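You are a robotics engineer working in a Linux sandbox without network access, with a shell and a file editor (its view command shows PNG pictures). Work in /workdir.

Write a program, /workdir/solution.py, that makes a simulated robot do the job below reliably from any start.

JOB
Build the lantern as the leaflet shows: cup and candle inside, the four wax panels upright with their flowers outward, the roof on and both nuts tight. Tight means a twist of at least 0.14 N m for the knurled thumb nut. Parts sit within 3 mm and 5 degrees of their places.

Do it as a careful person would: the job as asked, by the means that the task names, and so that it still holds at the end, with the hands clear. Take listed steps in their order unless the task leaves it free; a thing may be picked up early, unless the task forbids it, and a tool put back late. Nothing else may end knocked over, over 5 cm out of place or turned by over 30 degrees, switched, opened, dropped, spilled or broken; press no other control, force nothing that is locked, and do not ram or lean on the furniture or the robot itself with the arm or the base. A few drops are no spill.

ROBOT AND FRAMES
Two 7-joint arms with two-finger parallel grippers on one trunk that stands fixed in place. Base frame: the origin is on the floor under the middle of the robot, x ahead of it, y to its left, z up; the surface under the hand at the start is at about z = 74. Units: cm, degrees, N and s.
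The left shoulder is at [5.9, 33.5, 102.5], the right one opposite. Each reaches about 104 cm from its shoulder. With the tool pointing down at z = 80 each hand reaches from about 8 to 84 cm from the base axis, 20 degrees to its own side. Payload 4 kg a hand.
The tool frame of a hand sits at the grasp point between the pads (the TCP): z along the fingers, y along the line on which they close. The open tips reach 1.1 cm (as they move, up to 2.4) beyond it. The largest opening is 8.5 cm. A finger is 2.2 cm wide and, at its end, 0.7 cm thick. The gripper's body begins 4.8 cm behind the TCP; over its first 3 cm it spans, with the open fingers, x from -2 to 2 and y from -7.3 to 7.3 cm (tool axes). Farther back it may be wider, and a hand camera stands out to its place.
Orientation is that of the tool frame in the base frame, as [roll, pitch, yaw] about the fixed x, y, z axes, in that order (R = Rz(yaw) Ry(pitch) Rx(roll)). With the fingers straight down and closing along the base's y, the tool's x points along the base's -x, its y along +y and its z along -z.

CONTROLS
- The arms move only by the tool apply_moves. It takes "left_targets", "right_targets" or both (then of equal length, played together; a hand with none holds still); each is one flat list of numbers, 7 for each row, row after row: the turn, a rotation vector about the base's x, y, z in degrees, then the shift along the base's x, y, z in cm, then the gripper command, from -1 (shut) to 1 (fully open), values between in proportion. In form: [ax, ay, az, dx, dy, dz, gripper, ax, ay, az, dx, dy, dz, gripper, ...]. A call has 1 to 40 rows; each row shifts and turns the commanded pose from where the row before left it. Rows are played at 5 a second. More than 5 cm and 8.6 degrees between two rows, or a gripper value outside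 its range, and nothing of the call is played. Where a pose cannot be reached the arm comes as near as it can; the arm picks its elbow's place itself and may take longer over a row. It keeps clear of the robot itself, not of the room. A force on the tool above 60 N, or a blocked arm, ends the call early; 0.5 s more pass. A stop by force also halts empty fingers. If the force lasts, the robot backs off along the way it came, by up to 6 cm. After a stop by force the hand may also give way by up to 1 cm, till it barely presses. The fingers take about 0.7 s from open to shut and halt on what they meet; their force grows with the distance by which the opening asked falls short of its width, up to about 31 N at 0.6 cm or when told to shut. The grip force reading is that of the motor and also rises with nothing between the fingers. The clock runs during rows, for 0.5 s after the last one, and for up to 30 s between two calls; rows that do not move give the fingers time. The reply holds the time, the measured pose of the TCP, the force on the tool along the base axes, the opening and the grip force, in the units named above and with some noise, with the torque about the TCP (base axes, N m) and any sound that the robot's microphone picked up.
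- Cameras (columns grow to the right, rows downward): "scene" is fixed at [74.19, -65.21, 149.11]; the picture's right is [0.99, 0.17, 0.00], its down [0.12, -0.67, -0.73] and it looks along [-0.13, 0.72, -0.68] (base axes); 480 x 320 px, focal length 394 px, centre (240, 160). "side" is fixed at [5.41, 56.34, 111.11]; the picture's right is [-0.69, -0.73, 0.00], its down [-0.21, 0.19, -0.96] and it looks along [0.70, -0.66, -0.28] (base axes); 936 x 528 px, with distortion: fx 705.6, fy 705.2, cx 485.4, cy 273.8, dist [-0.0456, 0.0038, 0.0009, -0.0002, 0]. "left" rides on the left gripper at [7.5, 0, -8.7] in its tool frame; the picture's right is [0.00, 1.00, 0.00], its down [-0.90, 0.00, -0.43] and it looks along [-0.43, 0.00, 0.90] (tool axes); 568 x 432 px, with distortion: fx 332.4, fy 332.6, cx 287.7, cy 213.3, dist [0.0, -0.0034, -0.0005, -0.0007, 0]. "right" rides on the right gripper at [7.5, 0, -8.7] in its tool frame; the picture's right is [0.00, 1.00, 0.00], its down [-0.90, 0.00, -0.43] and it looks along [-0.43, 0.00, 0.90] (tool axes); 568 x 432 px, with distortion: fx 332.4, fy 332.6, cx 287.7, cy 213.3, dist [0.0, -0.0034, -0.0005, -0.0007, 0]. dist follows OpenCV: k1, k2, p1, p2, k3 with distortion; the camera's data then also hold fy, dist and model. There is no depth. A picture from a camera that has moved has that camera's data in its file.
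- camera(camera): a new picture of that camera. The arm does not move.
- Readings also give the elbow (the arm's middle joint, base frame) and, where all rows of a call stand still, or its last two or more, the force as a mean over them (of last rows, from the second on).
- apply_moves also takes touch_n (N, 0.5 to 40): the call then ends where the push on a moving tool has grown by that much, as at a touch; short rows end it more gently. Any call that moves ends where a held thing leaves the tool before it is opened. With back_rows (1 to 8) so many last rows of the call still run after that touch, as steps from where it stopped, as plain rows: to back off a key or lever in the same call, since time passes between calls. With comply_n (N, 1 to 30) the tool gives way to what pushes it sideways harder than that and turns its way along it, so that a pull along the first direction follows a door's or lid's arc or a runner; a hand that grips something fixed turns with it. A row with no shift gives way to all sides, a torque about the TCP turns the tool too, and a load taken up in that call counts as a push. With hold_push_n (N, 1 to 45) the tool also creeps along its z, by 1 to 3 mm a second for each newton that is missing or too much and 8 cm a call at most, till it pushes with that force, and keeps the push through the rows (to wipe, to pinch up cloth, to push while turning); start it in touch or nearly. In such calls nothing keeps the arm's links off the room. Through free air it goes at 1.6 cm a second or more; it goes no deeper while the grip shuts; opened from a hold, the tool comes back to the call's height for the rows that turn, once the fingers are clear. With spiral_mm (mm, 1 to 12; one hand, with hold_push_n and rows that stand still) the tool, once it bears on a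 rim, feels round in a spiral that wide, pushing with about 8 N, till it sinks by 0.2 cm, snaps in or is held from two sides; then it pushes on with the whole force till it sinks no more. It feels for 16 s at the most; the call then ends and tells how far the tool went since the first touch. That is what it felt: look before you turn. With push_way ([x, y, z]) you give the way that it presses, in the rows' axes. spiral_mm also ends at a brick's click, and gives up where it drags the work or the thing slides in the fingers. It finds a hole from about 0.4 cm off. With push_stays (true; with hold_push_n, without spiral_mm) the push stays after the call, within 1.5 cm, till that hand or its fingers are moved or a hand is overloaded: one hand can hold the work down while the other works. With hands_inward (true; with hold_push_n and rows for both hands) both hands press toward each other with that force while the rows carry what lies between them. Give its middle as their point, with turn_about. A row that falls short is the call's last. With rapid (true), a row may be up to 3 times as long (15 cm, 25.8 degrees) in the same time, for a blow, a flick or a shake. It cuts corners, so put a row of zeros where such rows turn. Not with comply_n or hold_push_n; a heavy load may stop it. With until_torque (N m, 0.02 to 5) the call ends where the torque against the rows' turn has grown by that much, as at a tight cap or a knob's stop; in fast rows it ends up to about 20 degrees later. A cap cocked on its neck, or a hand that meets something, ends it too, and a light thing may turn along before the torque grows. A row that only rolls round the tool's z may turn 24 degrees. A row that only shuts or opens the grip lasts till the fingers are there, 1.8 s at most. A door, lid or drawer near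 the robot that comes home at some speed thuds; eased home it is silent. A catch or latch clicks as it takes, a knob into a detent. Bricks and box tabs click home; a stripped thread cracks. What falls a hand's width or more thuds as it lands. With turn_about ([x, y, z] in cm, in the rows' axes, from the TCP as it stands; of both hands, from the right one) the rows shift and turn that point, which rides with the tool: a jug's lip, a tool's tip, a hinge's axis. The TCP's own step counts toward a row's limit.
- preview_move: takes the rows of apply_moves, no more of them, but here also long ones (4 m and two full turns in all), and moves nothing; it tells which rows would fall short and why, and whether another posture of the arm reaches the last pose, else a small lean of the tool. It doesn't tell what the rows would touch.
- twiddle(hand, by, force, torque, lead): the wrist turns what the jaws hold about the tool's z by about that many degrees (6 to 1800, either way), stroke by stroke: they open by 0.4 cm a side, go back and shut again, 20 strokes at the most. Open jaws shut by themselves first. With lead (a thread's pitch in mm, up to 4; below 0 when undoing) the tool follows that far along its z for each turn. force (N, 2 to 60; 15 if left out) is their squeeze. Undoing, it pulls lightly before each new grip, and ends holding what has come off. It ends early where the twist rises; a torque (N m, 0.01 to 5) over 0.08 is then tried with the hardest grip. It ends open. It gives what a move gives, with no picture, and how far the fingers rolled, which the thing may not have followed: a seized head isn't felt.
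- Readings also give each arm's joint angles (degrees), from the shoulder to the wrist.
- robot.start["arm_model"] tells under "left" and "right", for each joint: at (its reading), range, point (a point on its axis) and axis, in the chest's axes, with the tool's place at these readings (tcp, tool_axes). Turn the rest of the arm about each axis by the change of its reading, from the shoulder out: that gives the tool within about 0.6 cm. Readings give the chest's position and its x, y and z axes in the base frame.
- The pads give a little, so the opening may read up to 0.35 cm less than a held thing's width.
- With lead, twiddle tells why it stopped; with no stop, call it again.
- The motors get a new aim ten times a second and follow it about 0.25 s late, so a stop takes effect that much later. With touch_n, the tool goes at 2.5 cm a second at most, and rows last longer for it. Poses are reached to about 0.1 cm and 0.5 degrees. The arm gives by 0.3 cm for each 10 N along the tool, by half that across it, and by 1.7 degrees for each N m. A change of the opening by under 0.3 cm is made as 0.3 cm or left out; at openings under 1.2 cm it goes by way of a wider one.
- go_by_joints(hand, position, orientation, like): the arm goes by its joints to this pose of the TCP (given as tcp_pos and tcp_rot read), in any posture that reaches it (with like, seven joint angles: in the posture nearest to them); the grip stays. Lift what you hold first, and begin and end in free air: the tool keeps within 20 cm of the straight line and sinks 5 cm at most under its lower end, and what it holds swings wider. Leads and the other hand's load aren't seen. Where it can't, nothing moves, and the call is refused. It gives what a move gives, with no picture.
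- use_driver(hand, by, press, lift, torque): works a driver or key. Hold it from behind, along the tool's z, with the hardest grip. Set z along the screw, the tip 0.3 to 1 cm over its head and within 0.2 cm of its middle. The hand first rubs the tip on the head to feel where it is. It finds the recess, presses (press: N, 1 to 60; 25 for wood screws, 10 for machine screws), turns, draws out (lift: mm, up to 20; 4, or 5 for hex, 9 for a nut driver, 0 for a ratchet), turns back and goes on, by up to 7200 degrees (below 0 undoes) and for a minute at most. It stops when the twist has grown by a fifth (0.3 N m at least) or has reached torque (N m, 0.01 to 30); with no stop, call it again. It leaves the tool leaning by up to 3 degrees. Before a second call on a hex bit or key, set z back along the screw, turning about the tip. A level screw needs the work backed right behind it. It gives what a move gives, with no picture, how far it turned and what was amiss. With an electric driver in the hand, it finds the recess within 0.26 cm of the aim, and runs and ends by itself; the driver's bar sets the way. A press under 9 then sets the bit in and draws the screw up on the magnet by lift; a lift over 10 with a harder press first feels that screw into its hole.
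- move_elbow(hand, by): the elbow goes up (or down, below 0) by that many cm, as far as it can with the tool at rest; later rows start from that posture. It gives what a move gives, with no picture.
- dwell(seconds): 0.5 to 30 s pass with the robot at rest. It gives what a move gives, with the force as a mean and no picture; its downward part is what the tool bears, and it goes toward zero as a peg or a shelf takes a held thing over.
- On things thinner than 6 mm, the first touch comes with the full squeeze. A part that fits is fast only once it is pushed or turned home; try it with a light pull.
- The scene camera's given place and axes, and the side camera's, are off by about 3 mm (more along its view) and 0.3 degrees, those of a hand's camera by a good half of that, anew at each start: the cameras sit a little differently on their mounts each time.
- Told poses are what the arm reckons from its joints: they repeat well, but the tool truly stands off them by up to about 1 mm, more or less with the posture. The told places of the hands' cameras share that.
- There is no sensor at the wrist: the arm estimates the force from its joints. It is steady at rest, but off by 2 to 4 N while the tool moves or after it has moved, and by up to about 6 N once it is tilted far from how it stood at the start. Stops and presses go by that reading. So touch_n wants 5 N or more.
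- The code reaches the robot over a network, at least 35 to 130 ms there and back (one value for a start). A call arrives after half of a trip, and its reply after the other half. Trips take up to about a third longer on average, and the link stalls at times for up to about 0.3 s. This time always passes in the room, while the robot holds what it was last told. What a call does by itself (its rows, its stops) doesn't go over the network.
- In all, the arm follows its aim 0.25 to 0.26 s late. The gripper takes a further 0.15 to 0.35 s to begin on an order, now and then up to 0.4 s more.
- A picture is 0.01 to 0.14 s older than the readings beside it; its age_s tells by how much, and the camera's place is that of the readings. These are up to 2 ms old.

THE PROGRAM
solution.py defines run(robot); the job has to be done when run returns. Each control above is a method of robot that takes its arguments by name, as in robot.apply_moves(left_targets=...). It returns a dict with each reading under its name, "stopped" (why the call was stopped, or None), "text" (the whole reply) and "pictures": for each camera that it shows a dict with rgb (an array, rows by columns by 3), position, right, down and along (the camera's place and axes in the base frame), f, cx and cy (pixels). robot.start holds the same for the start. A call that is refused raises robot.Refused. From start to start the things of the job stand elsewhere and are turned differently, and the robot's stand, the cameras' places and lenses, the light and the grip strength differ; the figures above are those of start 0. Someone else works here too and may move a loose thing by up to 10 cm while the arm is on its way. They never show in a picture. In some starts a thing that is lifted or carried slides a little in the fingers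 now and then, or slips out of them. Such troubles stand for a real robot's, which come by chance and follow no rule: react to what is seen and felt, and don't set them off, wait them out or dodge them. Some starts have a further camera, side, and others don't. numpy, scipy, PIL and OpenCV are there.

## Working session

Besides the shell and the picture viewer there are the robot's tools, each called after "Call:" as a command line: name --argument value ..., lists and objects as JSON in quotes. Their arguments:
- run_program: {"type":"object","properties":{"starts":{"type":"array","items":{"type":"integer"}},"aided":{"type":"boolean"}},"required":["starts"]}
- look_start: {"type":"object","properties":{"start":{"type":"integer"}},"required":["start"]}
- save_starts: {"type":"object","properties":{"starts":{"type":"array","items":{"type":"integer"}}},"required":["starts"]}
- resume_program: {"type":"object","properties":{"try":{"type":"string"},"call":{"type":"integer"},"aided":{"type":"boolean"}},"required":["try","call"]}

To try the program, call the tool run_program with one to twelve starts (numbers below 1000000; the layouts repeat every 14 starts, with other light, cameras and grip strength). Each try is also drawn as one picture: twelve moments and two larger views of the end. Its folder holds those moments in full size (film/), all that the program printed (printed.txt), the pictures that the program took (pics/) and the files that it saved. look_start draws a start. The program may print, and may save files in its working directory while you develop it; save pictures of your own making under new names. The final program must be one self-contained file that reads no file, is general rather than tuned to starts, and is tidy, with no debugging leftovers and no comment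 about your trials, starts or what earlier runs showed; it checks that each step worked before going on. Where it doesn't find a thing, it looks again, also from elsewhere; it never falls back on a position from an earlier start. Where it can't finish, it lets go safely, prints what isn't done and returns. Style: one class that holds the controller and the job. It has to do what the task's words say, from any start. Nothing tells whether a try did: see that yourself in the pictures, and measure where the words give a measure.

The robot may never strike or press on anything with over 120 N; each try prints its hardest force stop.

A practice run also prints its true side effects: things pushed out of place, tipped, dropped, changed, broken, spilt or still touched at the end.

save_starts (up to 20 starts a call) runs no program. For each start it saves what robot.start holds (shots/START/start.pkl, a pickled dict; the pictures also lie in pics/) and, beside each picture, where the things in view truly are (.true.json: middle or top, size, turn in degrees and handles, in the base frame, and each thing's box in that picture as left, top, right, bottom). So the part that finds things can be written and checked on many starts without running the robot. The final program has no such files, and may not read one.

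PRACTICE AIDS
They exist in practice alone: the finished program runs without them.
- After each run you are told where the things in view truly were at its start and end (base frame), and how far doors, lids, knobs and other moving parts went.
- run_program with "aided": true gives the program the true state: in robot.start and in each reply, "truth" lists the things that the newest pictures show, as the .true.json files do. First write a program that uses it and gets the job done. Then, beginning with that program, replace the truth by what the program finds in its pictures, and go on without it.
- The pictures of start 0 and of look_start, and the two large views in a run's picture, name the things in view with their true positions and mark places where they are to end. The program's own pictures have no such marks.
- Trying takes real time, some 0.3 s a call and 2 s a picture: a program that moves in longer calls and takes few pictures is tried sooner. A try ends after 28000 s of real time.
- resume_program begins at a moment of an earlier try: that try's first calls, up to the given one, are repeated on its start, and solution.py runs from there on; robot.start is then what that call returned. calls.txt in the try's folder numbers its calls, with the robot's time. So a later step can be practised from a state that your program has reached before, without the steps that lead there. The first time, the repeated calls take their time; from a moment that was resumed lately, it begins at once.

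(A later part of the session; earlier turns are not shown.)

```bash
cd /workdir && sed -n 420,740p src/b_job.py
```

```text
            name = next((name for name in names if name not in self.things), None)
            if name:
                self.record(name, self.where('block') @ pose((0, y, SLOT_FLOOR)), 'block')
                if not (self.sight(views, name, least) and likeness(views, 'panel', self.where(name)) > 0.6):
                    del self.things[name]

    def face_panel(self, views, name):
        """Turns what is known of a panel to agree with the side that has the flowers; tells whether that shows."""
        T = self.where(name)
        (front, front_area), (back, back_area) = [flower_share(views, T, side, self.shapes(name)) for side in (-1, 1)]
        if max(front_area, back_area) < 100:
            return False
        if (front < 0.08) if front_area > back_area else (back > 0.08):
            self.record(name, T @ pose(turn=180 * UP), self.things[name].carrier)
        return True

    def take_stock(self, views):
        """Finds the things anew, except the parts that are fitted, and tells whether none is missing."""
        self.things = {name: self.things[name] for name in ('frame', *self.done) if self.done}
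        if not self.find_on_table(views, 'frame'):
            return False
        names = [name for name in ('leaflet', 'block', 'roof', 'cup', 'candle', *NUTS) if name not in self.done]
        panels = [name for name in PANELS if name not in self.done]
        handled = [name for name in self.next_parts() if kind_of(name) in self.origin]
        toppling = [name for name in handled if kind_of(name) in FALLEN]
        beside = [altered(view, screens=self.shapes()) for view in views]
        for name in names:
            if name not in toppling:
                self.find_on_table(beside, name)
        if 'block' in self.things:
            self.find_panels(views, panels)
        for name in handled:
            found = (name in self.things or (name in toppling and self.find_dropped(beside, name))
                     or self.find_in_frame(views, name))
            if not found and name in PANELS:
                self.find_toppled_panel(views, name)
        for name in panels:
            if name in self.things and not self.face_panel(views, name):
                del self.things[name]
        return len(self.things) == 1 + len(self.done + names + panels)

    def survey(self):
        """Looks over the table from above, from more places if something is not found."""
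        views = []
        self.park_both()
        for lookouts in LOOKOUTS:
            for hand, places in lookouts.items():
                self.park(other_hand(hand))
                self.set_fingers(hand, FULL_OPENING)
                for reach, angle, lean in places:
                    place = self.shoulder[hand] + reach * toward(angle)
                    self.travel(hand, downward((*place[:2], HIGH), angle, lean), HIGH)
                    views.append(self.look(hand))
                if hand not in self.mount:
                    self.mount[hand] = self.calibrate_roughly(views[-len(places):])
            if self.take_stock(views):
                break
        self.table = table_outline(views)

    def check_load(self, view, hand):
        """Measures how the load sits between the pads, in which it may have slid down or twisted."""
        name, pads = self.load(hand), self.tool(hand) @ pose((0, 0, 1.2))
        kind, T, around = kind_of(name), self.where(name), self.shapes(name)
        shape, turn = KINDS[kind].shape, 3.0 if kind == 'roof' else 0.0
        if kind != 'panel':
            slack, starts = (0.2, 0.1, 0, 0.3, 1, turn), [raised(T, -drop) for drop in (0, 0.6, 1.2)]
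            slide = T[2, 3] - best_fit([view], shape, starts, (0, 0.1, 0.5, 0, 0, turn), around, pads).T[2, 3]
        elif self.opening(hand) > PANEL_HALF:      # held by its edges, about which it may have swung
            slack, slide, pads = (0.1, 0.15, 0.5, 5, 0.5, 0.5), 0.0, pose(pads[:3, 3], turn_of(T))
            starts = [pads @ pose(turn=(swing, 0, 0)) @ inv(pads) @ T for swing in range(-24, 25, 8)]
            T = best_fit([view], shape, starts, slack, around, pads).T
        else:
            slack = (0.05, 0.05, 0, 0.2, 1.5, 0.2)
            T = fit([view], shape, T, slack, around, pads).T
            slide = panel_slide(view, T)
        match = fit([view], shape, raised(T, -slide if abs(slide) > 0.2 else 0), slack, around, pads)
        if match.support < 0.35 and match.count > 40:       # a part that drags on the table slides sideways too
            starts = [pose(pads[:3, :3] @ (x, 0, z)) @ T for x in (-1, 0, 1) for z in (0.5, 1.4)]
            match = best_fit([view], shape, starts, (0.5, 0.1, 0.5, 1, 3, turn), around, pads)
            if match.support < 0.6 or kind == 'panel':
                raise Trouble(f'the {name} does not sit right in the fingers')
        if match.support >= 0.35:
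            self.record(name, match.T, hand)

    def inspect(self, hand, name, seat):
        """Checks from two places that a part which was just let go sits in its seat."""
        tool, middle = self.tool(hand), self.where('frame')[:3, 3]
        side = np.sign(tool[:3, 1] @ (middle + toward(self.azimuth(hand, tool) + 180) - tool[:3, 3]))
        views = [self.look(hand)]
        self.travel(hand, raised(tool @ pose((0, 8 * side, 0)), max(self.free_level(hand) - tool[2, 3], 0)))
        views.append(self.look(hand))
        self.sight_carrier(views, 'frame')
        if not self.sight(views, name):
            raise Trouble(f'the {name} does not show in its seat')
        if kind_of(name) == 'panel':
            self.face_panel(views, name)
        error = inv(seat) @ self.things[name].local
        centre = KINDS[kind_of(name)].height / 2 * UP
        if norm(put(error, centre) - centre) > PARTS[kind_of(name)].leeway or norm(turn_of(error)) > 5:
            raise Trouble(f'the {name} does not sit as it should')

    def sight_carrier(self, views, name):
        """Refines the pose of the block or the frame, which goes by its roof once that is on."""
        marker = 'roof' if name == 'frame' and 'roof' in self.done else name
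        before = self.where(marker)
        match = fit(views, KINDS[marker].shape, before, STRAYS[None].slack, self.shapes(marker))
        if match.support < 0.3:
            raise Trouble(f'the {name} is no longer where it was')
        self.record(name, match.T @ inv(before) @ self.where(name))

    def sight_stud(self, view, seat):
        """Corrects the frame's place by the stud of one seat."""
        stud = self.where('frame') @ pose((*seat[:2, 3], 0))
        match = fit([view], STUD, stud, (0.15, 0.15, 0, 0, 0, 0), self.shapes('frame'), reaches=(5, 3, 2))
        if match.support > 0.5:
            self.record('frame', match.T @ inv(stud) @ self.where('frame'))

    def find_holes(self, hand):
        """Finds which corners of the held roof have the holes."""
        self.move(hand, self.within_reach(hand, raised(self.tool(hand), 3.0)), 1.0)
        view = self.look(hand)
        self.check_load(view, hand)
        roof = self.where('roof')
        contrast = spot_contrast(view, put(roof, at_height(POST * CORNERS, ROOF_PLATE / 2)), 0.12, 0.7)
        if contrast[1::2].max() > contrast[::2].max():
            self.record('roof', roof @ pose(turn=90 * UP), hand)

    # ------------------------------------------------------------ planning

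    def grips(self, name, leans):
        """The poses in which the tool can hold a part."""
        part, T = PARTS[kind_of(name)], self.where(name)
        for lean, hold, heading in product(leans, part.holds, part.headings):
            cosine, sine, _ = toward(lean)
            dip = (PAD_HALF_WIDTH - PAD_ROUNDING) * abs(sine) + PAD_ROUNDING * (1 - cosine)
            tips = np.r_[hold, part.tips + dip] + 0.55 * (part.top - part.tips) * sine * toward(heading)
            yield T @ drawn_back(downward(tips, heading, lean), tip_reach(part.width))

    def hover_over(self, name, grip, gap=3.0):
        """The pose behind a grip in which the finger tips stand clear of the part by a gap."""
        return drawn_back(grip, KINDS[kind_of(name)].height - PARTS[kind_of(name)].tips + gap)

    def strain(self, hand, T):
        """A cost that grows toward the arm's limits. A hand that leans forward needs more of its last joint."""
        wrist, spin = self.to_wrist(hand, T), self.spin(hand, T) * (1 + 1.5 * max(T[2, 0], 0))
        return (spin / 110) ** 4 + (max(norm(wrist) - 64, 32 - wrist[0], 0) / 5) ** 2

    def good_grips(self, name, leans=(0,)):
        """(cost, hand, grip) for each grip that a hand reaches without touching other things."""
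        beneath = [other for other in self.things if self.top_of(other) < self.where(name)[2, 3] + 0.2]
        obstacles = joined(*self.shapes(name, *beneath))
        for grip in self.grips(name, leans):
            hover = self.hover_over(name, grip)
            hands = [hand for hand in HANDS if self.reaches(hand, grip, hover)]
            room = min(self.clearance(T, opening_for(name), obstacles) for T in (grip, hover)) if hands else 0
            repeats = sum(norm(grip - tried) < 1 for tried in self.tried)
            cost = 3 * max(2.0 - room, 0) ** 2 + (180 - tilt_of(grip)) / 5 + 2 * repeats
            yield from ((cost + self.strain(hand, grip), hand, grip) for hand in hands if room > 0.2)

    def free_seats(self, name, turns=None):
        """The poses in the frame that a part may take: at the seat that it is in, or else at the empty ones."""
        part = PARTS[kind_of(name)]
        users = [[other for other in self.carried_by('frame') if kind_of(other) == kind_of(name)
                  and norm(self.things[other].local[:2, 3] - seat[:2, 3]) < 2] for seat in part.seats]
        wanted = [name] if [name] in users else []
        return [seat @ pose(turn=turn * UP) for seat, user in zip(part.seats, users) if user == wanted
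                for turn in turns or part.turns]

    def ways_to_fit(self, name):
        """(cost, hand, name, grip, seat) for each way to take a part and seat it with one hand."""
        kind, frame = kind_of(name), self.where('frame')
        for (cost, hand, grip), seat in product(self.good_grips(name), self.free_seats(name)):
            hold = inv(self.where(name)) @ grip
            heading = bearing(hold[:3, 0])
            end = frame @ seat @ pose(turn=-heading * (kind != 'panel') * UP) @ hold
            if (hand in self.calibrated and self.reaches(hand, end, raised(end, rise_over(kind, seat)))
                    and (kind != 'roof' or abs(wrap(4 * heading)) < 1)):
                yield cost + self.strain(hand, end), hand, name, grip, seat

    def ways_to_slot(self, name, leans):
        """(cost, hand, grip, slot) for each way to take a panel and stand it in an empty slot of the block."""
        panel, obstacles = self.where(name) @ KINDS[kind_of(name)].tipped, joined(*self.shapes(name))
        taken = np.array([self.things[other].local[1, 3] for other in self.carried_by('block')])
        slots = [pose((0, y, SLOT_FLOOR), turn * UP) for y in SLOTS for turn in (0, 180) if all(abs(taken - y) > 2)]
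        for (cost, hand, grip), slot in product(self.good_grips(name, leans), slots):
            end = self.where('block') @ slot @ inv(panel) @ grip
            way = [self.hover_over('panel', end), *straight(end, raised(end, rise_over('panel', slot)), 3.0)]
            if tilt_of(end) > 138 and self.reaches(hand, *way) and self.strain(hand, end) < 3:
                room = min(self.clearance(T, opening_for(name), obstacles) for T in way)
                if room > 0.3:
                    yield cost + self.strain(hand, end) + 1 / room + (180 - tilt_of(end)) / 5, hand, grip, slot

    def gaps(self, name, points):
        """The distances, seen from above, between points and a thing on the table."""
        x, y, _ = np.moveaxis(put(inv(self.where(name)), points), -1, 0)
        half = {'frame': (5.7, 5.7), 'roof': (5.8, 5.8), 'block': (4.8, 9.2), 'leaflet': (21, 10)}.get(name)
        if half is None:
            return np.hypot(x, y) - KINDS[kind_of(name)].radius
        y = y - 10 * (name == 'leaflet')
        return np.hypot(np.maximum(abs(x) - half[0], 0), np.maximum(abs(y) - half[1], 0))

    def free_places(self, name):
        """Poses on the table, clear of the other things, where a thing can be set down; with their gaps."""
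        kind = KINDS[kind_of(name)]
        step, turns = 1.0, (0, -14, 14, -28, 28, 45) if kind.period else [0]
        if kind_of(name) in LYING:
            step, turns = 3.0, range(0, 360, 30)
        grid = floor_grid(WORK_MIDDLE, WORK_SPAN, step)[..., :2].reshape(-1, 2)
        grid = grid[np.max(grid @ self.table[:, :2].T + self.table[:, 2], 1) < -max(kind.radius, 6.0)]
        if 'leaflet' in self.things:
            grid = grid[put(inv(self.where('leaflet')), at_height(grid, TABLE_Z))[:, 1] < 0]
        others = [other for other in self.carried_by(None) if other != name]
        for turn in turns:
            turned = pose(turn=(bearing(self.where(name)[:3, 0]) + turn) * UP)
            points = at_height(grid, TABLE_Z)[:, None] + put(turned, footprint(kind_of(name)))
            gaps = np.min([self.gaps(other, points) for other in others], (0, 2))
            yield from ((pose((*place, TABLE_Z)) @ turned, gap) for place, gap in zip(grid, gaps) if gap > 1.5)

    def lift_needed(self, name, goal):
        """How high a thing has to be lifted to pass straight to a goal; a hand that swings far needs more room."""
        start = self.where(name)
        if tilt_of(start) > 4:
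            return self.free_height(name)
        ends = [put(T, footprint(kind_of(name))) for T in (start, goal)]
        path = np.linspace(*ends, 2 + int(norm(goal[:3, 3] - start[:3, 3]) / 1.5))[1:]
        swings = norm(turn_of(goal @ inv(start))) > 50
        met = [other for other in self.carried_by(None)
               if other != name and self.gaps(other, path).min() < (8.0 if swings and other != 'leaflet' else 0.8)]
        tops = [self.top_of(each) - TABLE_Z for other in met for each in (other, *self.carried_by(other))]
        return LOW_LIFT + max([2.0 * swings, *tops])

    def ways_to_move(self, name, worth, leans=LEANS, tipped=pose()):
        """(name, hand, grip, goal, lift) for moves of a thing to free places on the table, the best first.

        worth(pose) is the cost of a place, or None to rule it out; tipped is the pose on the thing that rests there.
        """
        def level(grip):
            hold = inv(start @ tipped) @ grip
            return tilt_of(hold) > 120 and abs(hold[2, 1]) < 0.05

        def fits(hand, grip, end, lift):
            up, over = raised(grip, lift), raised(end, lift)
            if not (self.reaches(hand, end, over) and self.strain(hand, end) < 3
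                    and self.clearance(end, opening, obstacles) > 1):
                return False
            return all(self.reaches(hand, T, leeway=3.0) and self.clearance(T, opening, obstacles) > 0.2
                       for T in (self.hover_over(name, end), *straight(up, over, 4.0, self.swing(hand, up, over))))

        start, obstacles = self.where(name), joined(*self.shapes(name))
        opening, highest = opening_for(name), self.free_height(name)
        grips = [(hand, grip) for _, hand, grip in sorted(self.good_grips(name, leans), key=itemgetter(0))
                 if self.strain(hand, grip) < 3 and level(grip)][:12]
        if not grips:
            return
        places = [(cost + 3 * max(3.5 - gap, 0) ** 2 + norm(T[:3, 3] - start[:3, 3])
                   + 0.05 * norm(turn_of(T @ inv(start))), T @ inv(tipped))
                  for T, gap in self.free_places(name) if (cost := worth(T)) is not None]
        places = [(cost, T, lift) for cost, T in sorted(places, key=itemgetter(0))[:1500]
                  if (lift := self.lift_needed(name, T)) <= highest]
        for _, goal, lift in sorted(places, key=lambda place: place[0] + 2 * place[2]):
            yield from islice(((name, hand, grip, goal, lift) for hand, grip in grips
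                               if fits(hand, grip, goal @ inv(start) @ grip, lift)), 1)

    def supposing(self, places, answer):
        """What answer() would be if things stood in other places on the table, or (None) were gone."""
        known = self.things
        gone = [name for name, T in places.items() if T is None]
        self.things = {name: Record(carrier=None, local=places[name]) if name in places else thing
                       for name, thing in known.items() if name not in gone and thing.carrier not in gone}
        result = answer()
        self.things = known
        return result

    def leading_to(self, wanted, moves, gone=()):
        """Those of some moves after which wanted() would hold even if they end a bit off, with some things gone."""
        for name, hand, grip, goal, lift in islice(moves, 100):
            stray = pose((0.15, 0.15, 0), 4 * (KINDS[kind_of(name)].period > 0) * UP)
            ends = goal, goal @ stray, goal @ inv(stray)
            if all(self.supposing({name: T, **dict.fromkeys(gone)}, wanted) for T in ends):
                yield name, hand, grip, goal, lift

    def detours(self, name, moves, worth=None):
        """Moves that open a way for moves() of a thing: its own to a place of some worth, or those of other parts."""
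        def handy(T):
            return 0 if self.crew(T) and not any(np.round(T[:2, 3]) % 3) else None

        def opened():
            return any(moves())

        yield from self.leading_to(opened, self.ways_to_move(name, worth or handy))
        others = [other for other in self.carried_by(None) if kind_of(other) in PARTS and other not in (name, 'frame')]
        for group in chain(combinations(others, 1), combinations(others, 2)):
            if self.supposing(dict.fromkeys(group), opened):
                yield from self.leading_to(opened, self.ways_to_move(group[0], handy), group[1:])

    def way_in(self, hand, carrier, seat):
        """The poses of the load on its carrier on the way into a seat: the start, then stages of (way, force).

        A panel is a close fit between two posts, so it goes into the frame with one corner first.
        """
        name = self.load(hand)
        entry = BLOCK_TOP if carrier == 'block' else PARTS[kind_of(name)].entry
        depth = entry - seat[2, 3]
        home = [(raised(seat, min(depth, 0.3)), 0.4), (raised(seat, -0.45), 0.12)]
        if (kind_of(name), carrier) != ('panel', 'frame'):
            return raised(seat, depth + 0.3), [([(raised(seat, max(depth - 0.5, 0.3)), 0.15), *home], TOUCH)]
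        side = np.sign((self.where('frame') @ seat)[:3, 0] @ (self.shoulder[hand] - self.where('frame')[:3, 3]))

        def tipped(outward, down, angle):
            crossing = pose((side * (PANEL_HALF + outward), 0, depth), (0, side * angle, 0))
            return seat @ crossing @ pose((-side * PANEL_HALF, 0, -down))

        return tipped(-0.17, -0.3, 8), [([(tipped(-0.17, 0.36, 8), 0.15)], TOUCH),
                                        ([(tipped(0.12, 0.36, 8), 0.1), (tipped(0.14, 0.95, 5), 0.15),
                                          (tipped(0, 1.4, 0), 0.15)], TOUCH + 2), (home, TOUCH + 3)]

    # ------------------------------------------------------------ handling

    def pick(self, hand, name, grip):
        """Looks at a part from close by, takes it and checks that it is between the pads."""
        part = PARTS[kind_of(name)]
```

```bash
cd /workdir && sed -n 740,1020p src/b_job.py
```

```text
        part = PARTS[kind_of(name)]
        hold = inv(self.where(name)) @ grip
        self.tried.append(grip)
        self.note_foot(name)
        self.park(other_hand(hand))
        self.set_fingers(hand, opening_for(name))
        self.travel(hand, self.hover_over(name, grip))
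        for doubt in (0.0, 0.3, 0.3):
            before = grip
            if not self.sight([self.look(hand)], name):
                raise Trouble(f'the {name} is no longer where it was')
            T = self.where(name)
            if self.things[name].carrier == 'block':    # gripped at its full lean, a panel would jam in its slot
                T = T @ pose(turn=(-0.4 * np.degrees(T[2, 1]), 0, 0))
            grip = T @ hold
            if norm(grip[:3, 3] - before[:3, 3]) < doubt:
                break
            self.move(hand, self.hover_over(name, grip, 1.5), 1.0)
        arrived = self.approach(hand, grip)
        if arrived:
            self.set_fingers(hand, 0)
        if not (arrived and -0.3 < self.opening(hand) - part.width < (0.7 if kind_of(name) in LYING else 0.2)):
            self.let_go(hand, name)
            raise Trouble(f'the fingers missed the {name}')
        if self.things[name].carrier != 'frame':
            self.origin[kind_of(name)] = self.things[name]
        error = inv(self.tool(hand)) @ grip
        centred = pose(error[:3, 3] * [1, 0, 1], turn_of(error) * [0, 1, 0])
        self.record(name, self.tool(hand) @ centred @ inv(hold), hand)

    def let_go(self, hand, name):
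        """Opens the fingers and draws them clear of a part."""
        held = self.opening(hand) if self.finger_order[hand] == -1 else 0
        self.set_fingers(hand, max(opening_for(name), held + 2 * FINGER_PLAY))
        clear = self.within_reach(hand, self.hover_over(name, self.tool(hand)))
        self.play(hand, self.rows(hand, straight(self.tool(hand), clear, 1.0)) + self.still(hand))

    def set_down(self, hand, goal, lift):
        """Carries the load at a height to a pose on the table and leaves it there."""
        name = self.load(hand)
        end = goal @ inv(self.things[name].local)
        self.travel(hand, raised(end, lift), end[2, 3] + lift)
        self.feel(hand, [(raised(end, 0.6), 0.5), (raised(end, -0.3), 0.15)], TOUCH * (4 if name == 'frame' else 2))
        if self.where(name)[2, 3] - goal[2, 3] > 1.2:
            self.check_load(self.look(hand), hand)
        if self.where(name)[2, 3] - goal[2, 3] > 1.2:
            raise Trouble(f'something is in the way of the {name}')
        self.record(name, pose((self.where(name) - goal)[:3, 3] * [1, 1, 0]) @ goal)
        self.origin[kind_of(name)] = self.things[name]
        self.let_go(hand, name)

    def shift(self, name, moves, worth=None):
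        """Makes the first of moves() of a thing on the table, or else a move that opens a way for one."""
        for part, hand, grip, goal, lift in chain(moves(), self.detours(name, moves, worth)):
            self.pick(hand, part, grip)
            self.set_down(hand, goal, lift)
            return
        raise NoWay(f'there is no way to put the {name} where it is needed')

    def seat(self, hand, carrier, seat):
        """Carries the load to a seat in the frame or the block and lowers it in, taking aim anew if it sticks."""
        def seated():
            return self.where(name)[2, 3] - (self.where(carrier) @ seat)[2, 3] < PARTS[kind].short

        name = self.load(hand)
        kind = kind_of(name)
        rise = rise_over(kind, seat)
        aside = pose((-3.5 if kind == 'roof' else 0, 0, 0))
        for nudge in NUDGES:
            self.travel(hand, raised(self.where(carrier) @ seat @ inv(self.things[name].local), rise) @ aside)
            view = self.look(hand)
            self.check_load(view, hand)
            self.sight_carrier([view], carrier)
            if kind == 'nut':
                self.sight_stud(view, seat)
            hold = self.things[name].local
            aim = pose(self.tool(hand)[:3, :2] @ nudge) @ self.where(carrier)
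            start, stages = self.way_in(hand, carrier, seat)
            self.move(hand, raised(aim @ seat @ inv(hold), rise - 0.3))
            if self.approach(hand, aim @ start @ inv(hold), hold[:3, 3]):
                for way, force in stages:
                    if self.feel(hand, [(aim @ T @ inv(hold), pace) for T, pace in way], force):
                        break
            if (kind, carrier) != ('panel', 'frame') and not seated():
                self.feel_round(hand, 0.6 if carrier == 'block' else 0.3)
            if seated():
                return
            self.move(hand, raised(self.tool(hand), (aim @ start)[2, 3] - self.where(name)[2, 3]), 0.5)
        raise Trouble(f'the {name} does not go into its seat')

    def slot_in(self, hand, slot):
        """Leaves the held panel in a slot of the block."""
        name = self.load(hand)
        self.origin['panel'] = Record(carrier='block', local=slot)
        self.seat(hand, 'block', slot)
        self.things[name] = self.origin['panel']
        self.let_go(hand, name)

    def put_back(self, hand):
        """Returns the load to where it was taken from."""
        name = self.load(hand)
        origin = self.origin[kind_of(name)]
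        if origin.carrier is None:
            self.set_down(hand, origin.local, self.free_height(name))
        else:
            self.slot_in(hand, origin.local)

    def put_aside(self, hand):
        """Stands the load on the roomiest free place away from where the hand is."""
        name = self.load(hand)
        lift = self.free_height(name)
        for T, _ in sorted(self.free_places(name), key=itemgetter(1), reverse=True):
            if hand in self.crew(T) and norm((T - self.tool(hand))[:2, 3]) > 8 and self.lift_needed(name, T) <= lift:
                self.set_down(hand, T, lift)
                return
        raise NoWay(f'there is no free place for the {name}')

    def tighten(self, hand):
        """Runs a nut down its stud and tells whether it came to rest with the twist that the job asks for."""
        def resists(angle, torque):
            stopped = self.order('twiddle', hand=hand, by=angle, force=20.0, torque=torque, lead=NUT_PITCH)
            self.finger_order[hand] = 2 * self.opening(hand) / FULL_OPENING - 1
            return 'torque' in stopped

        part = PARTS['nut']
        slide = self.tool(hand)[2, 3] - (TABLE_Z + part.seats[0][2, 3] + part.tips + tip_reach(part.width))
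        if slide > 0.25:
            self.set_fingers(hand, part.width + FINGER_PLAY)
            self.move(hand, raised(self.tool(hand), -slide), 0.2)
        return any(resists(1800.0, SNUG) and (resists(120.0, TIGHT) or resists(60.0, SNUG)) for _ in range(6))

    # ------------------------------------------------------------ the job

    def place_frame(self, passing_on):
        """Moves the frame until a hand that takes each panel reaches all round it.

        With passing_on, one panel that both hands take will do, as the others can go by way of its slot.
        """
        def takers():
            hands = [{hand for _, hand, _ in self.good_grips(name)} for name in PANELS if name in self.things]
            return [set(HANDS)] if passing_on and set(HANDS) in hands else hands

        def serves():
            return all(self.crew(self.where('frame'), 6.5) & hands for hands in takers())

        def worth(T):
            crew, helpers = self.crew(T, 6.5), self.crew(T, 0.8)
            return 4 * (2 - len(crew)) + 8 * (2 - len(helpers)) if all(crew & hands for hands in needed) else None

        needed = self.supposing({'frame': None}, takers)
        while not self.done and not serves():
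            self.shift('frame', lambda: self.leading_to(serves, self.ways_to_move('frame', worth)))

    def ready_frame(self):
        """Brings the frame within reach while it is empty, and calibrates the hands that reach it."""
        try:
            self.place_frame(passing_on=False)
        except NoWay:
            self.place_frame(passing_on=True)
        for hand in sorted(self.crew(self.where('frame')) - self.calibrated):
            self.calibrate(hand)

    def pass_on(self, name):
        """Moves a panel to an empty slot of the block from which the other hand can fit it."""
        for _, hand, grip, slot in sorted(self.ways_to_slot(name, [0]), key=itemgetter(0)):
            if self.supposing({name: self.where('block') @ slot}, lambda: any(self.ways_to_fit(name))):
                self.pick(hand, name, grip)
                self.slot_in(hand, slot)
                return
        raise NoWay(f'there is no way to fit the {name}')

    def fetch(self, name):
        """Sets a part down where a hand that reaches its seat can take it."""
        def worth(T):
            return 0 if hands & self.crew(T, 2.5) else 6 if hands & self.crew(T) else None

        crews = [self.crew(self.where('frame') @ seat) for seat in self.free_seats(name)]
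        hands = self.calibrated & set().union(*crews)
        self.shift(name, lambda: self.leading_to(lambda: any(self.ways_to_fit(name)), self.ways_to_move(name, worth)))

    def tip(self, name):
        """Tips a fallen part toward standing, a panel into the block, or else lays it where there is room for that."""
        def cramp(T):
            return 10 * (not self.crew(T, 3)) + 3 * max(9 - self.gaps('frame', T[:3, 3]), 0)

        def tippings():
            for turn in [0] if KINDS[kind_of(name)].period else range(0, 360, 30):
                yield from self.ways_to_move(name, cramp, [TIPPING_LEAN], pose(turn=turn * UP) @ tipped)

        def slottings():
            return list(self.ways_to_slot(name, PANEL_LEANS))

        def worth(T):
            grip = T @ hold
            handy = any(self.reaches(hand, grip) and self.strain(hand, grip) < 1 for hand in HANDS)
            return 0 if handy and self.clearance(drawn_back(grip, 3), opening_for(name), obstacles) > 1.5 else None

        obstacles, tipped = joined(*self.shapes(name)), KINDS[kind_of(name)].tipped
        hold = inv(self.where(name)) @ next(self.grips(name, [TIPPING_LEAN]))
        if kind_of(name) != 'toppled panel':
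            self.shift(name, tippings, worth)
        elif ways := slottings():
            _, hand, grip, slot = cheapest(ways)
            self.pick(hand, name, grip)
            self.record(name.replace('toppled ', ''), self.where(name) @ tipped, hand)
            del self.things[name]
            self.slot_in(hand, slot)
        else:
            self.shift(name, lambda: self.leading_to(slottings, self.ways_to_move(name, worth, PANEL_LEANS)))

    def install(self, hand, name, grip, seat):
        """Takes a part to its seat in the frame and checks that it sits there."""
        kind, threaded = kind_of(name), self.on_stud(name)
        self.pick(hand, name, grip)
        if not KINDS[kind].period:
            self.record(name, pose(self.where(name)[:3, 3], bearing(grip[:3, 0]) * UP), hand)
        if kind == 'roof':
            self.find_holes(hand)
            _, seat = cheapest((self.strain(hand, self.where('frame') @ each @ inv(self.things[name].local)), each)
                               for each in self.free_seats(name))
        if not threaded:
            self.seat(hand, 'frame', seat)
        if kind == 'nut':
            seat = pose((*seat[:2, 3], POST_TOP + ROOF_PLATE))
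        self.record(name, self.where('frame') @ seat, 'frame')
        tight = kind != 'nut' or self.tighten(hand)
        self.let_go(hand, name)
        if not tight:
            raise Trouble(f'the {name} does not get tight')
        self.inspect(hand, name, seat)
        self.record(name, self.where('frame') @ seat, 'frame')
        self.done.append(name)

    def empty_hands(self):
        for hand in filter(self.load, HANDS):
            try:
                self.put_back(hand)
            except Trouble as trouble:
                print(f'Setback: {trouble}.')
            if self.load(hand):
                self.put_aside(hand)

    def fit_parts(self):
        """Fits the parts that are left, the handiest first. It ends early once it has tipped a fallen one."""
        while names := self.next_parts():
            if ways := [way for name in names if name in self.things for way in self.ways_to_fit(name)]:
                self.install(*cheapest(ways)[1:])
            elif lying := [name for name in self.things if kind_of(name) in LYING]:
                self.tip(lying[0])
                return
            elif names[0] in PANELS:
                self.pass_on(names[0])
            else:
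                self.fetch(names[0])

    def build(self):
        rounds = dead_ends = 0
        while self.next_parts() and rounds < ROUNDS and dead_ends < DEAD_ENDS:
            rounds += 1
            try:
                self.empty_hands()
                self.survey()
                self.ready_frame()
                self.fit_parts()
            except Exception as trouble:        # whatever went wrong, the hands are emptied and look afresh
                dead_ends += isinstance(trouble, NoWay)
                print(f'Setback: {trouble}.')
        try:
            self.empty_hands()
            self.park_both()
        except (Trouble, self.robot.Refused) as trouble:
            print(f'The hands could not be put away: {trouble}.')
        undone = [name for step in STEPS for name in step if name not in self.done]
        print('Not done: ' + ', '.join(undone) + '.' if undone else 'The lantern is built.')


def run(robot):
    LanternBuilder(robot).build()
```

```bash
cd /workdir && sed -n 1,330p src/a_vision.py
```

```text
"""Builds the wax panel lantern: cup, candle, four panels, roof and two thumb nuts.

Things are found by matching simple solid models to the pictures of the hand cameras.
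Lengths are in cm, angles in degrees and forces in N; a pose is a 4 x 4 matrix.
"""
from itertools import chain, combinations, islice, product
from operator import attrgetter, itemgetter
from types import SimpleNamespace as Record

import cv2
import numpy as np
from numpy.linalg import inv, norm
from scipy.ndimage import binary_opening, gaussian_filter1d, label
from scipy.spatial import ConvexHull
from scipy.spatial.transform import Rotation

# ---------------------------------------------------------------- poses

UP = np.array([0.0, 0.0, 1.0])


def pose(place=(0, 0, 0), turn=(0, 0, 0)):
    """The pose with this origin and this rotation vector."""
    T = np.eye(4)
    T[:3, :3] = Rotation.from_rotvec(turn, degrees=True).as_matrix()
    T[:3, 3] = place
    return T


def put(T, points):
    return np.asarray(points, float) @ T[:3, :3].T + T[:3, 3]


def turn_of(T):
    return Rotation.from_matrix(T[:3, :3]).as_rotvec(degrees=True)


def bearing(vector):
    return np.degrees(np.arctan2(vector[1], vector[0]))


def toward(angle):
    return np.array([np.cos(np.radians(angle)), np.sin(np.radians(angle)), 0.0])


def wrap(angle):
    return (angle + 180) % 360 - 180


def tilt_of(T):
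    """The angle between a pose's z axis and the vertical."""
    return np.degrees(np.arccos(np.clip(T[2, 2], -1, 1)))


def downward(place, heading, lean=0.0):
    """A tool pose with the fingers down, the camera toward heading and the tips leaning that way."""
    return pose(place, heading * UP) @ pose(turn=(180, 0, 0)) @ pose(turn=(0, lean, 0))


# ---------------------------------------------------------------- solid models

TABLE, DARK, BRASS, RED, WAX, WOOD, UNKNOWN = range(7)
COLOURS = np.array([[115, 145, 168], [48, 49, 51], [150, 120, 35], [185, 55, 80],
                    [190, 185, 165], [130, 98, 62], [0, 0, 0]], np.float32)


def circle(radius, x=0.0, y=0.0, count=32):
    angles = np.arange(count) * 2 * np.pi / count
    return np.c_[x + radius * np.cos(angles), y + radius * np.sin(angles)]


def box(x0, x1, y0, y1):
    return np.array([[x0, y0], [x1, y0], [x1, y1], [x0, y1]], float)


def rounded(half_x, half_y, radius):
    angles = np.radians(np.add.outer([0, 90, 180, 270], [0, 22.5, 45, 67.5, 90])).ravel()
    centres = np.repeat([[1, 1], [-1, 1], [-1, -1], [1, -1]], 5, 0) * [half_x - radius, half_y - radius]
    return centres + radius * np.c_[np.cos(angles), np.sin(angles)]


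def at_height(points, z):
    return np.c_[points, np.full(len(points), z)]


def solid(foot, z0, z1, stuff, top=None):
    """A convex prism or frustum, as its face planes and its edges (two ends, two face normals)."""
    low, high = at_height(foot, z0), at_height(foot if top is None else top, z1)
    next_low, next_high = np.roll(low, -1, 0), np.roll(high, -1, 0)
    side = np.cross(next_low - low, high - low)
    side /= norm(side, axis=1)[:, None]
    side *= np.sign(np.sum(side * (low + high - (low + high).mean(0)), 1))[:, None]
    up = np.tile(UP, (len(low), 1))
    planes = np.r_[np.c_[side, np.sum(side * low, 1)], [[0, 0, -1, -z0], [0, 0, 1, z1]]]
    edges = np.concatenate([np.stack([low, next_low, side, -up], 1), np.stack([high, next_high, side, up], 1),
                            np.stack([low, high, side, np.roll(side, 1, 0)], 1)])
    return Record(planes=planes, edges=edges, first=np.array([0]), stuff=np.array([stuff]))


def joined(*shapes):
    starts = np.cumsum([0] + [len(shape.planes) for shape in shapes])
    return Record(planes=np.concatenate([shape.planes for shape in shapes]),
                  edges=np.concatenate([shape.edges for shape in shapes]),
                  first=np.concatenate([shape.first + start for shape, start in zip(shapes, starts)]),
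                  stuff=np.concatenate([shape.stuff for shape in shapes]))


def moved(shape, T):
    normals = shape.planes[:, :3] @ T[:3, :3].T
    edges = shape.edges @ T[:3, :3].T
    edges[:, :2] += T[:3, 3]
    return Record(planes=np.c_[normals, shape.planes[:, 3] + normals @ T[:3, 3]], edges=edges,
                  first=shape.first, stuff=shape.stuff)


def distance(shape, points):
    """A lower bound of each point's distance from the shape."""
    beyond = points @ shape.planes[:, :3].T - shape.planes[:, 3]
    return np.maximum.reduceat(beyond, shape.first, axis=-1).min(-1)


def cast(shape, eye, points):
    """Where the rays from the eye first meet the shape (1 is at the points), and what stuff they meet."""
    slope = (points - eye) @ shape.planes[:, :3].T
    slope[np.abs(slope) < 1e-9] = 1e-9
    way = (shape.planes[:, 3] - shape.planes[:, :3] @ eye) / slope
    enter = np.maximum.reduceat(np.where(slope < 0, way, -np.inf), shape.first, 1)
    leave = np.minimum.reduceat(np.where(slope > 0, way, np.inf), shape.first, 1)
    enter[(enter > leave) | (enter < 0)] = np.inf
    first = enter.min(1)
    return first, np.where(np.isinf(first), TABLE, shape.stuff[enter.argmin(1)])


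# ---------------------------------------------------------------- the kit

TABLE_Z = 74.0
WORK_MIDDLE, WORK_SPAN = (66, 0), 46     # the square in front of the robot in which things are looked for
BASE_TOP, POST_TOP, STUD_TOP = 1.4, 8.7, 10.0
RECESS_FLOOR, CUP_FLOOR, ROOF_PLATE = 0.9, 0.2, 0.3
GROOVE, POST = 4.4, 4.6      # from the frame's middle to a groove, and to the middle of a post
PANEL_HALF, PANEL_HEIGHT = 3.95, 7.2
SLOT_FLOOR, BLOCK_TOP = 0.6, 2.0
NUT_LEAD_IN = 0.4            # how far a nut sinks over its stud before the thread begins
SLOTS = (-7.2, -2.4, 2.4, 7.2)
CORNERS = np.array([[1, 1], [-1, 1], [-1, -1], [1, -1]])
STUDS = POST * CORNERS[::2]
STUD = joined(solid(circle(0.3, count=16), POST_TOP, STUD_TOP - 0.18, BRASS),
              solid(circle(0.3, count=16), STUD_TOP - 0.18, STUD_TOP, BRASS, circle(0.18, count=16)))
WALL = solid(box(-150, 150, 21, 100), 0, 150, UNKNOWN)      # behind the leaflet


def frame_shape():
    sections = (box(4.0, 5.2, 4.0, 5.2), box(3.6, 4.01, 4.85, 5.2), box(4.85, 5.2, 3.6, 4.01), box(3.6, 4.1, 3.6, 4.1))
    return joined(solid(rounded(5.7, 5.7, 0.4), 0.12, BASE_TOP, DARK),
                  *[solid(section * corner, BASE_TOP, POST_TOP, DARK) for corner in CORNERS for section in sections],
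                  *[moved(STUD, pose((x, y, 0))) for x, y in STUDS])


def square_ring(half_x, half_y, count=4):
    corners = CORNERS * [half_x, half_y]
    return np.concatenate([a + (b - a) * k / count for a, b in zip(corners, np.roll(corners, 1, 0))
                           for k in range(count)]).reshape(-1, 2)


def lined_up(x0, x1, y, count):
    return np.c_[np.linspace(x0, x1, count), np.full(count, y)]


# Each kind has a shape, its height, the turn after which it looks the same (0 if round), its radius on the
# table, and probes: points at one height that show a certain colour from every side.
KINDS = {
    'leaflet': Record(
        shape=joined(solid(box(-21, 21, 0, 19.5), 0, 26.5, UNKNOWN, box(-21, 21, 18.5, 19.5)), WALL),
        height=26.5, period=360, radius=21.0,
        probes=[('pale', 0.6, lined_up(-20, 20, 0.7, 15)), ('solid', 6.0, lined_up(-20, 20, 5.5, 9)),
                ('solid', 0.0, lined_up(-19, 19, 9.0, 9)), ('free', 0.0, lined_up(-20, 20, -1.2, 15)),
                ('free', 0.0, np.array([[-22.5, 1.0], [22.5, 1.0], [-22.5, 4.0], [22.5, 4.0]]))]),
    'frame': Record(
        shape=frame_shape(), height=STUD_TOP, period=180, radius=8.0,
        probes=[('dark', 0.8, np.r_[square_ring(5.0, 5.0), circle(2.0, count=4)]),
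                ('dark', 5.0, POST * CORNERS), ('dark', 7.8, POST * CORNERS), ('warm', 9.3, STUDS),
                ('free', 0.0, square_ring(7.0, 7.0))]),
    'block': Record(
        shape=joined(*[solid(box(-4.8, 4.8, y0, y1), 0, BLOCK_TOP, WOOD) for y0, y1 in
                       ((-9.2, -7.5), (-6.9, -2.7), (-2.1, 2.1), (2.7, 6.9), (7.5, 9.2))],
                     solid(box(-4.7, 4.7, -9.0, 9.0), 0, BLOCK_TOP - 0.02, DARK)),
        height=BLOCK_TOP, period=180, radius=10.4,
        probes=[('timber', 1.8, square_ring(4.3, 8.7, 6)),
                ('warm', 1.8, np.concatenate([lined_up(-3, 3, y, 3) for y in (-8.5, -4.8, 0, 4.8, 8.5)])),
                ('free', 0.0, square_ring(5.9, 10.3, 6))]),
    'roof': Record(
        shape=joined(solid(rounded(5.8, 5.8, 0.5), 0, ROOF_PLATE, DARK),
                     solid(circle(3.6), ROOF_PLATE, 1.8, DARK, circle(1.69)), solid(circle(1.69), 1.8, 4.3, DARK),
                     solid(circle(1.75), 4.3, 4.6, BRASS), solid(circle(1.45), 4.3, 4.601, DARK)),
        height=4.6, period=90, radius=8.0,
        probes=[('dark', 0.2, square_ring(5.1, 5.1)), ('warm', 4.5, circle(1.6, count=12)),
                ('dark', 4.5, circle(0.5, count=4)), ('free', 0.0, square_ring(6.8, 6.8))]),
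    'cup': Record(
        shape=solid(circle(2.2), 0, 2.2, BRASS), height=2.2, period=0, radius=2.2,
        probes=[('gold', 1.0, circle(0.9, count=6)), ('warm', 1.8, circle(1.8, count=10)),
                ('free', 0.0, circle(3.4, count=12))]),
    'candle': Record(
        shape=solid(circle(1.8), 0, 4.2, RED), height=5.4, period=0, radius=1.8,
        probes=[('red', 1.0, circle(1.2, count=8)), ('red', 4.0, circle(1.3, count=8)),
                ('free', 0.0, circle(3.2, count=12))]),
    'nut': Record(
        shape=joined(solid(circle(0.62), 0, 0.55, BRASS), solid(circle(1.03), 0.55, 1.55, BRASS),
                     solid(circle(1.03), 1.55, 1.7, BRASS, circle(0.9))),
        height=1.7, period=0, radius=1.05,
        probes=[('gold', 1.2, circle(0.3, count=3)), ('warm', 1.2, circle(0.7, count=6)),
                ('free', 0.0, circle(2.0, count=10)), ('free', 1.2, circle(1.7, count=10))]),
    'panel': Record(
        shape=moved(solid(rounded(PANEL_HALF, 3.6, 0.08), -0.25, 0.25, WAX), pose((0, 0, 3.6), (90, 0, 0))),
        height=PANEL_HEIGHT, period=180, radius=4.0, tipped=pose(),
        probes=[('pale', 7.0, lined_up(-3.5, 3.5, 0, 8))]),
}


def fallen(kind, tipped, height, radius, probes=()):
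    """A kind that lies with its foot toward x; tipping it that way brings the pose `tipped` upright."""
    return Record(shape=moved(KINDS[kind].shape, tipped), height=height, period=360, radius=radius, probes=probes,
                  tipped=tipped)


# A part that has fallen over counts as a kind of its own. The wick tells which way a candle lies.
# A leaning nut rests on its collar and its knurl. An upturned nut shows its bore, and its side mirrors the table.
KINDS['toppled candle'] = fallen('candle', pose((2.1, 0, 1.8), (0, -90, 0)), 3.6, 3.0,
                                 [('timber', 1.8, lined_up(-3.1, -2.5, 0, 4))])
KINDS['toppled panel'] = fallen('panel', pose((3.6, 0, 0.25), (0, -90, 0)) @ pose(turn=90 * UP), 0.5, 5.3,
                                [('pale', 0.5, lined_up(-3.5, 3.5, x, 8)[:, ::-1]) for x in (-3.1, 0, 3.1)]
                                + [('not pale', 0.5, lined_up(-3.5, 3.5, x, 8)[:, ::-1]) for x in (-4.4, 4.4)]
                                + [('not pale', 0.5, lined_up(-4.7, 4.7, x, 2)[:, ::-1]) for x in (-2.5, 2.5)])
KINDS['toppled nut'] = fallen('nut', pose((0.85, 0, 1.03), (0, -90, 0)), 2.06, 1.3)
KINDS['leaning nut'] = fallen('nut', pose((0.7, 0, 0.48), (0, -51, 0)), 2.25, 1.3)
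KINDS['upturned nut'] = Record(
    shape=joined(solid(circle(1.03), 0, 1.0, TABLE), solid(circle(1.04), 1.0, 1.05, BRASS),
                 solid(circle(0.62), 1.0, 1.7, BRASS), solid(circle(0.32), 1.0, 1.701, DARK)),
    height=1.7, period=0, radius=1.05, probes=(), tipped=pose((1.03, 0, 0.85), (0, -90, 0)))
FALLEN = {'candle': ('toppled candle',), 'nut': ('leaning nut', 'toppled nut', 'upturned nut')}
LYING = ('toppled panel', *chain(*FALLEN.values()))

# How a toppled panel may rest: on the table, on the block, sloping from one to the other, or against a neighbour.
RESTS = [pose(z * UP, (0, slope, 0)) for z, slope in ((0, 0), (BLOCK_TOP, 0), (1.3, -20), (4.8, 53))]


def seats(place, quarters):
    return [pose(turn=90 * quarter * UP) @ pose(place) for quarter in quarters]


# How each part is held: its width between the pads, the heights of the finger tips and of the top of the hold
# above its foot, and where. How it is fitted: its seats in the frame, the turns about the vertical that a seat
# allows, the level in the frame at which it first meets its guide, how far short of its seat it may be let go,
# and how far off its seat it may then seem. A panel's flowers face its -y.
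PARTS = {
    'frame': Record(width=1.6, tips=5.7, top=POST_TOP, holds=4.4 * CORNERS, headings=range(0, 360, 90)),
    'cup': Record(width=4.4, tips=0.8, top=2.2, holds=[(0, 0)], headings=range(0, 360, 15),
                  seats=seats((0, 0, RECESS_FLOOR), [0]), turns=(0, 90, 180, 270),
                  entry=BASE_TOP, short=0.28, leeway=0.45),
    'candle': Record(width=3.6, tips=2.4, top=4.2, holds=[(0, 0)], headings=range(0, 360, 15),
                     seats=seats((0, 0, RECESS_FLOOR + CUP_FLOOR), [0]), turns=(0, 90, 180, 270),
                     entry=RECESS_FLOOR + 2.2, short=0.9, leeway=0.55),
    'panel': Record(width=0.5, tips=4.6, top=PANEL_HEIGHT, holds=[(0, 0)], headings=(0, 180),
                    seats=seats((0, -GROOVE, BASE_TOP), range(4)), turns=(0,),
                    entry=POST_TOP, short=1.0, leeway=0.3),
    'roof': Record(width=3.4, tips=2.3, top=4.6, holds=[(0, 0)], headings=range(0, 360, 15),
                   seats=seats((0, 0, POST_TOP), [0]), turns=(0, 180),
                   entry=STUD_TOP, short=0.3, leeway=0.35),
    'nut': Record(width=2.08, tips=0.5, top=1.6, holds=[(0, 0)], headings=range(0, 360, 15),
                  seats=seats((POST, POST, STUD_TOP - NUT_LEAD_IN), [0, 2]), turns=(0, 90, 180, 270),
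                  entry=STUD_TOP, short=0.2, leeway=0.35),
    'toppled candle': Record(width=3.6, tips=0.65, top=3.6, holds=[(-0.2, 0)], headings=(0, 180)),
    'toppled panel': Record(width=2 * PANEL_HALF, tips=0.13, top=0.5, holds=[(-0.5, 0)], headings=(0, 180)),
    'leaning nut': Record(width=2.08, tips=0.2, top=2.0, holds=[(-0.3, 0)], headings=range(0, 360, 30)),
    'toppled nut': Record(width=1.9, tips=0.2, top=2.0, holds=[(-0.4, 0)], headings=range(0, 360, 30)),
    'upturned nut': Record(width=2.08, tips=0.2, top=1.2, holds=[(0, 0)], headings=range(0, 360, 30)),
}

# ---------------------------------------------------------------- the hand

CAMERA = pose((7.5, 0, -8.7)) @ pose(turn=(0, -25.48, 0)) @ pose(turn=(0, 0, 90))
FULL_OPENING = 8.5
WRIST = 30.95       # from the TCP back to the wrist's centre
UPPER_ARM, FOREARM = 42.1, 31.4
PAD_LENGTH, PAD_HALF_WIDTH, PAD_THICKNESS, PAD_ROUNDING = 3.75, 1.1, 0.7, 0.35


def tip_reach(opening):
    """How far the finger tips reach beyond the TCP; they advance as the linkage shuts."""
    return np.sqrt(32.66 - (opening / 2 - 0.5) ** 2) - 3.3


def wrist_bend(wrist, tool):
    """The angle between the hand and the forearm, with the elbow up and the wrist so far from the shoulder."""
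    reach = norm(wrist)
    droop = np.arccos(min((reach ** 2 + FOREARM ** 2 - UPPER_ARM ** 2) / (2 * reach * FOREARM), 1.0))
    rise = np.arcsin(wrist[2] / reach) - droop
    return np.degrees(np.arccos(tool[:3, 2] @ (np.cos(rise) * toward(bearing(wrist)) + np.sin(rise) * UP)))


def pads_shape(opening):
    face = rounded(PAD_HALF_WIDTH, PAD_LENGTH / 2, PAD_ROUNDING)
    pad = solid(face, -PAD_THICKNESS / 2, PAD_THICKNESS / 2, DARK)
    y, z = (opening + PAD_THICKNESS) / 2, tip_reach(opening) - PAD_LENGTH / 2
    return joined(*[moved(pad, pose((0, side * y, z), (90, 0, 0))) for side in (-1, 1)])


def links_shape(opening):
    """A generous cover of the finger links behind the pads."""
    y, tip = opening / 2, tip_reach(opening)
    solids = []
    for side in ([1, -1], [1, 1]):
        solids += [solid(box(-0.9, 0.9, y + 0.6, y + 2.2) * side, tip - 3.5, tip - 0.1, UNKNOWN,
                         box(-0.9, 0.9, y + 0.6, y + 1.5) * side),
                   solid(box(-1.5, 1.5, y - 0.05, y + 2.4) * side, tip - 6.5, tip - 3.4, UNKNOWN),
                   solid(box(-2.0, 2.0, min(y + 0.3, 1.0), 7.5) * side, -8.0, tip - 4.4, UNKNOWN,
                         box(-2.0, 2.0, y + 0.3, y + 3.4) * side)]
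    return joined(*solids)


def hand_balls(opening):
    """Balls (x, y, z, radius in the tool frame) that cover the gripper, its camera and the wrist."""
    y, tip = opening / 2, tip_reach(opening)
    balls = [(x, y + 0.4, tip - back, 0.5) for x in (-0.65, 0.65) for back in (0.5, 1.5, 2.5, 3.5)]
    balls += [(0, y + 0.8, tip - back, 0.8) for back in (1.5, 2.8)]
    balls += [(0, y + 1.3, tip - 4.7, 1.5), (0, min(y + 2.4, 5.6), tip - 6.3, 2.0), (0, 2.2, -6.6, 2.1),
              (0, 4.9, -8.3, 2.0), (5.5, 2.5, -17.5, 2.6)]
    balls += [(x, -y, z, radius) for x, y, z, radius in balls]
    balls += [(0, 0, -z, 4.6) for z in (11, 14.5, 18, 22)] + [(7.9, 0, -9.8, 2.2), (5, 0, -11.5, 1.8)]
    return np.array(balls + [(0, 0, -WRIST, 9.0)])
```

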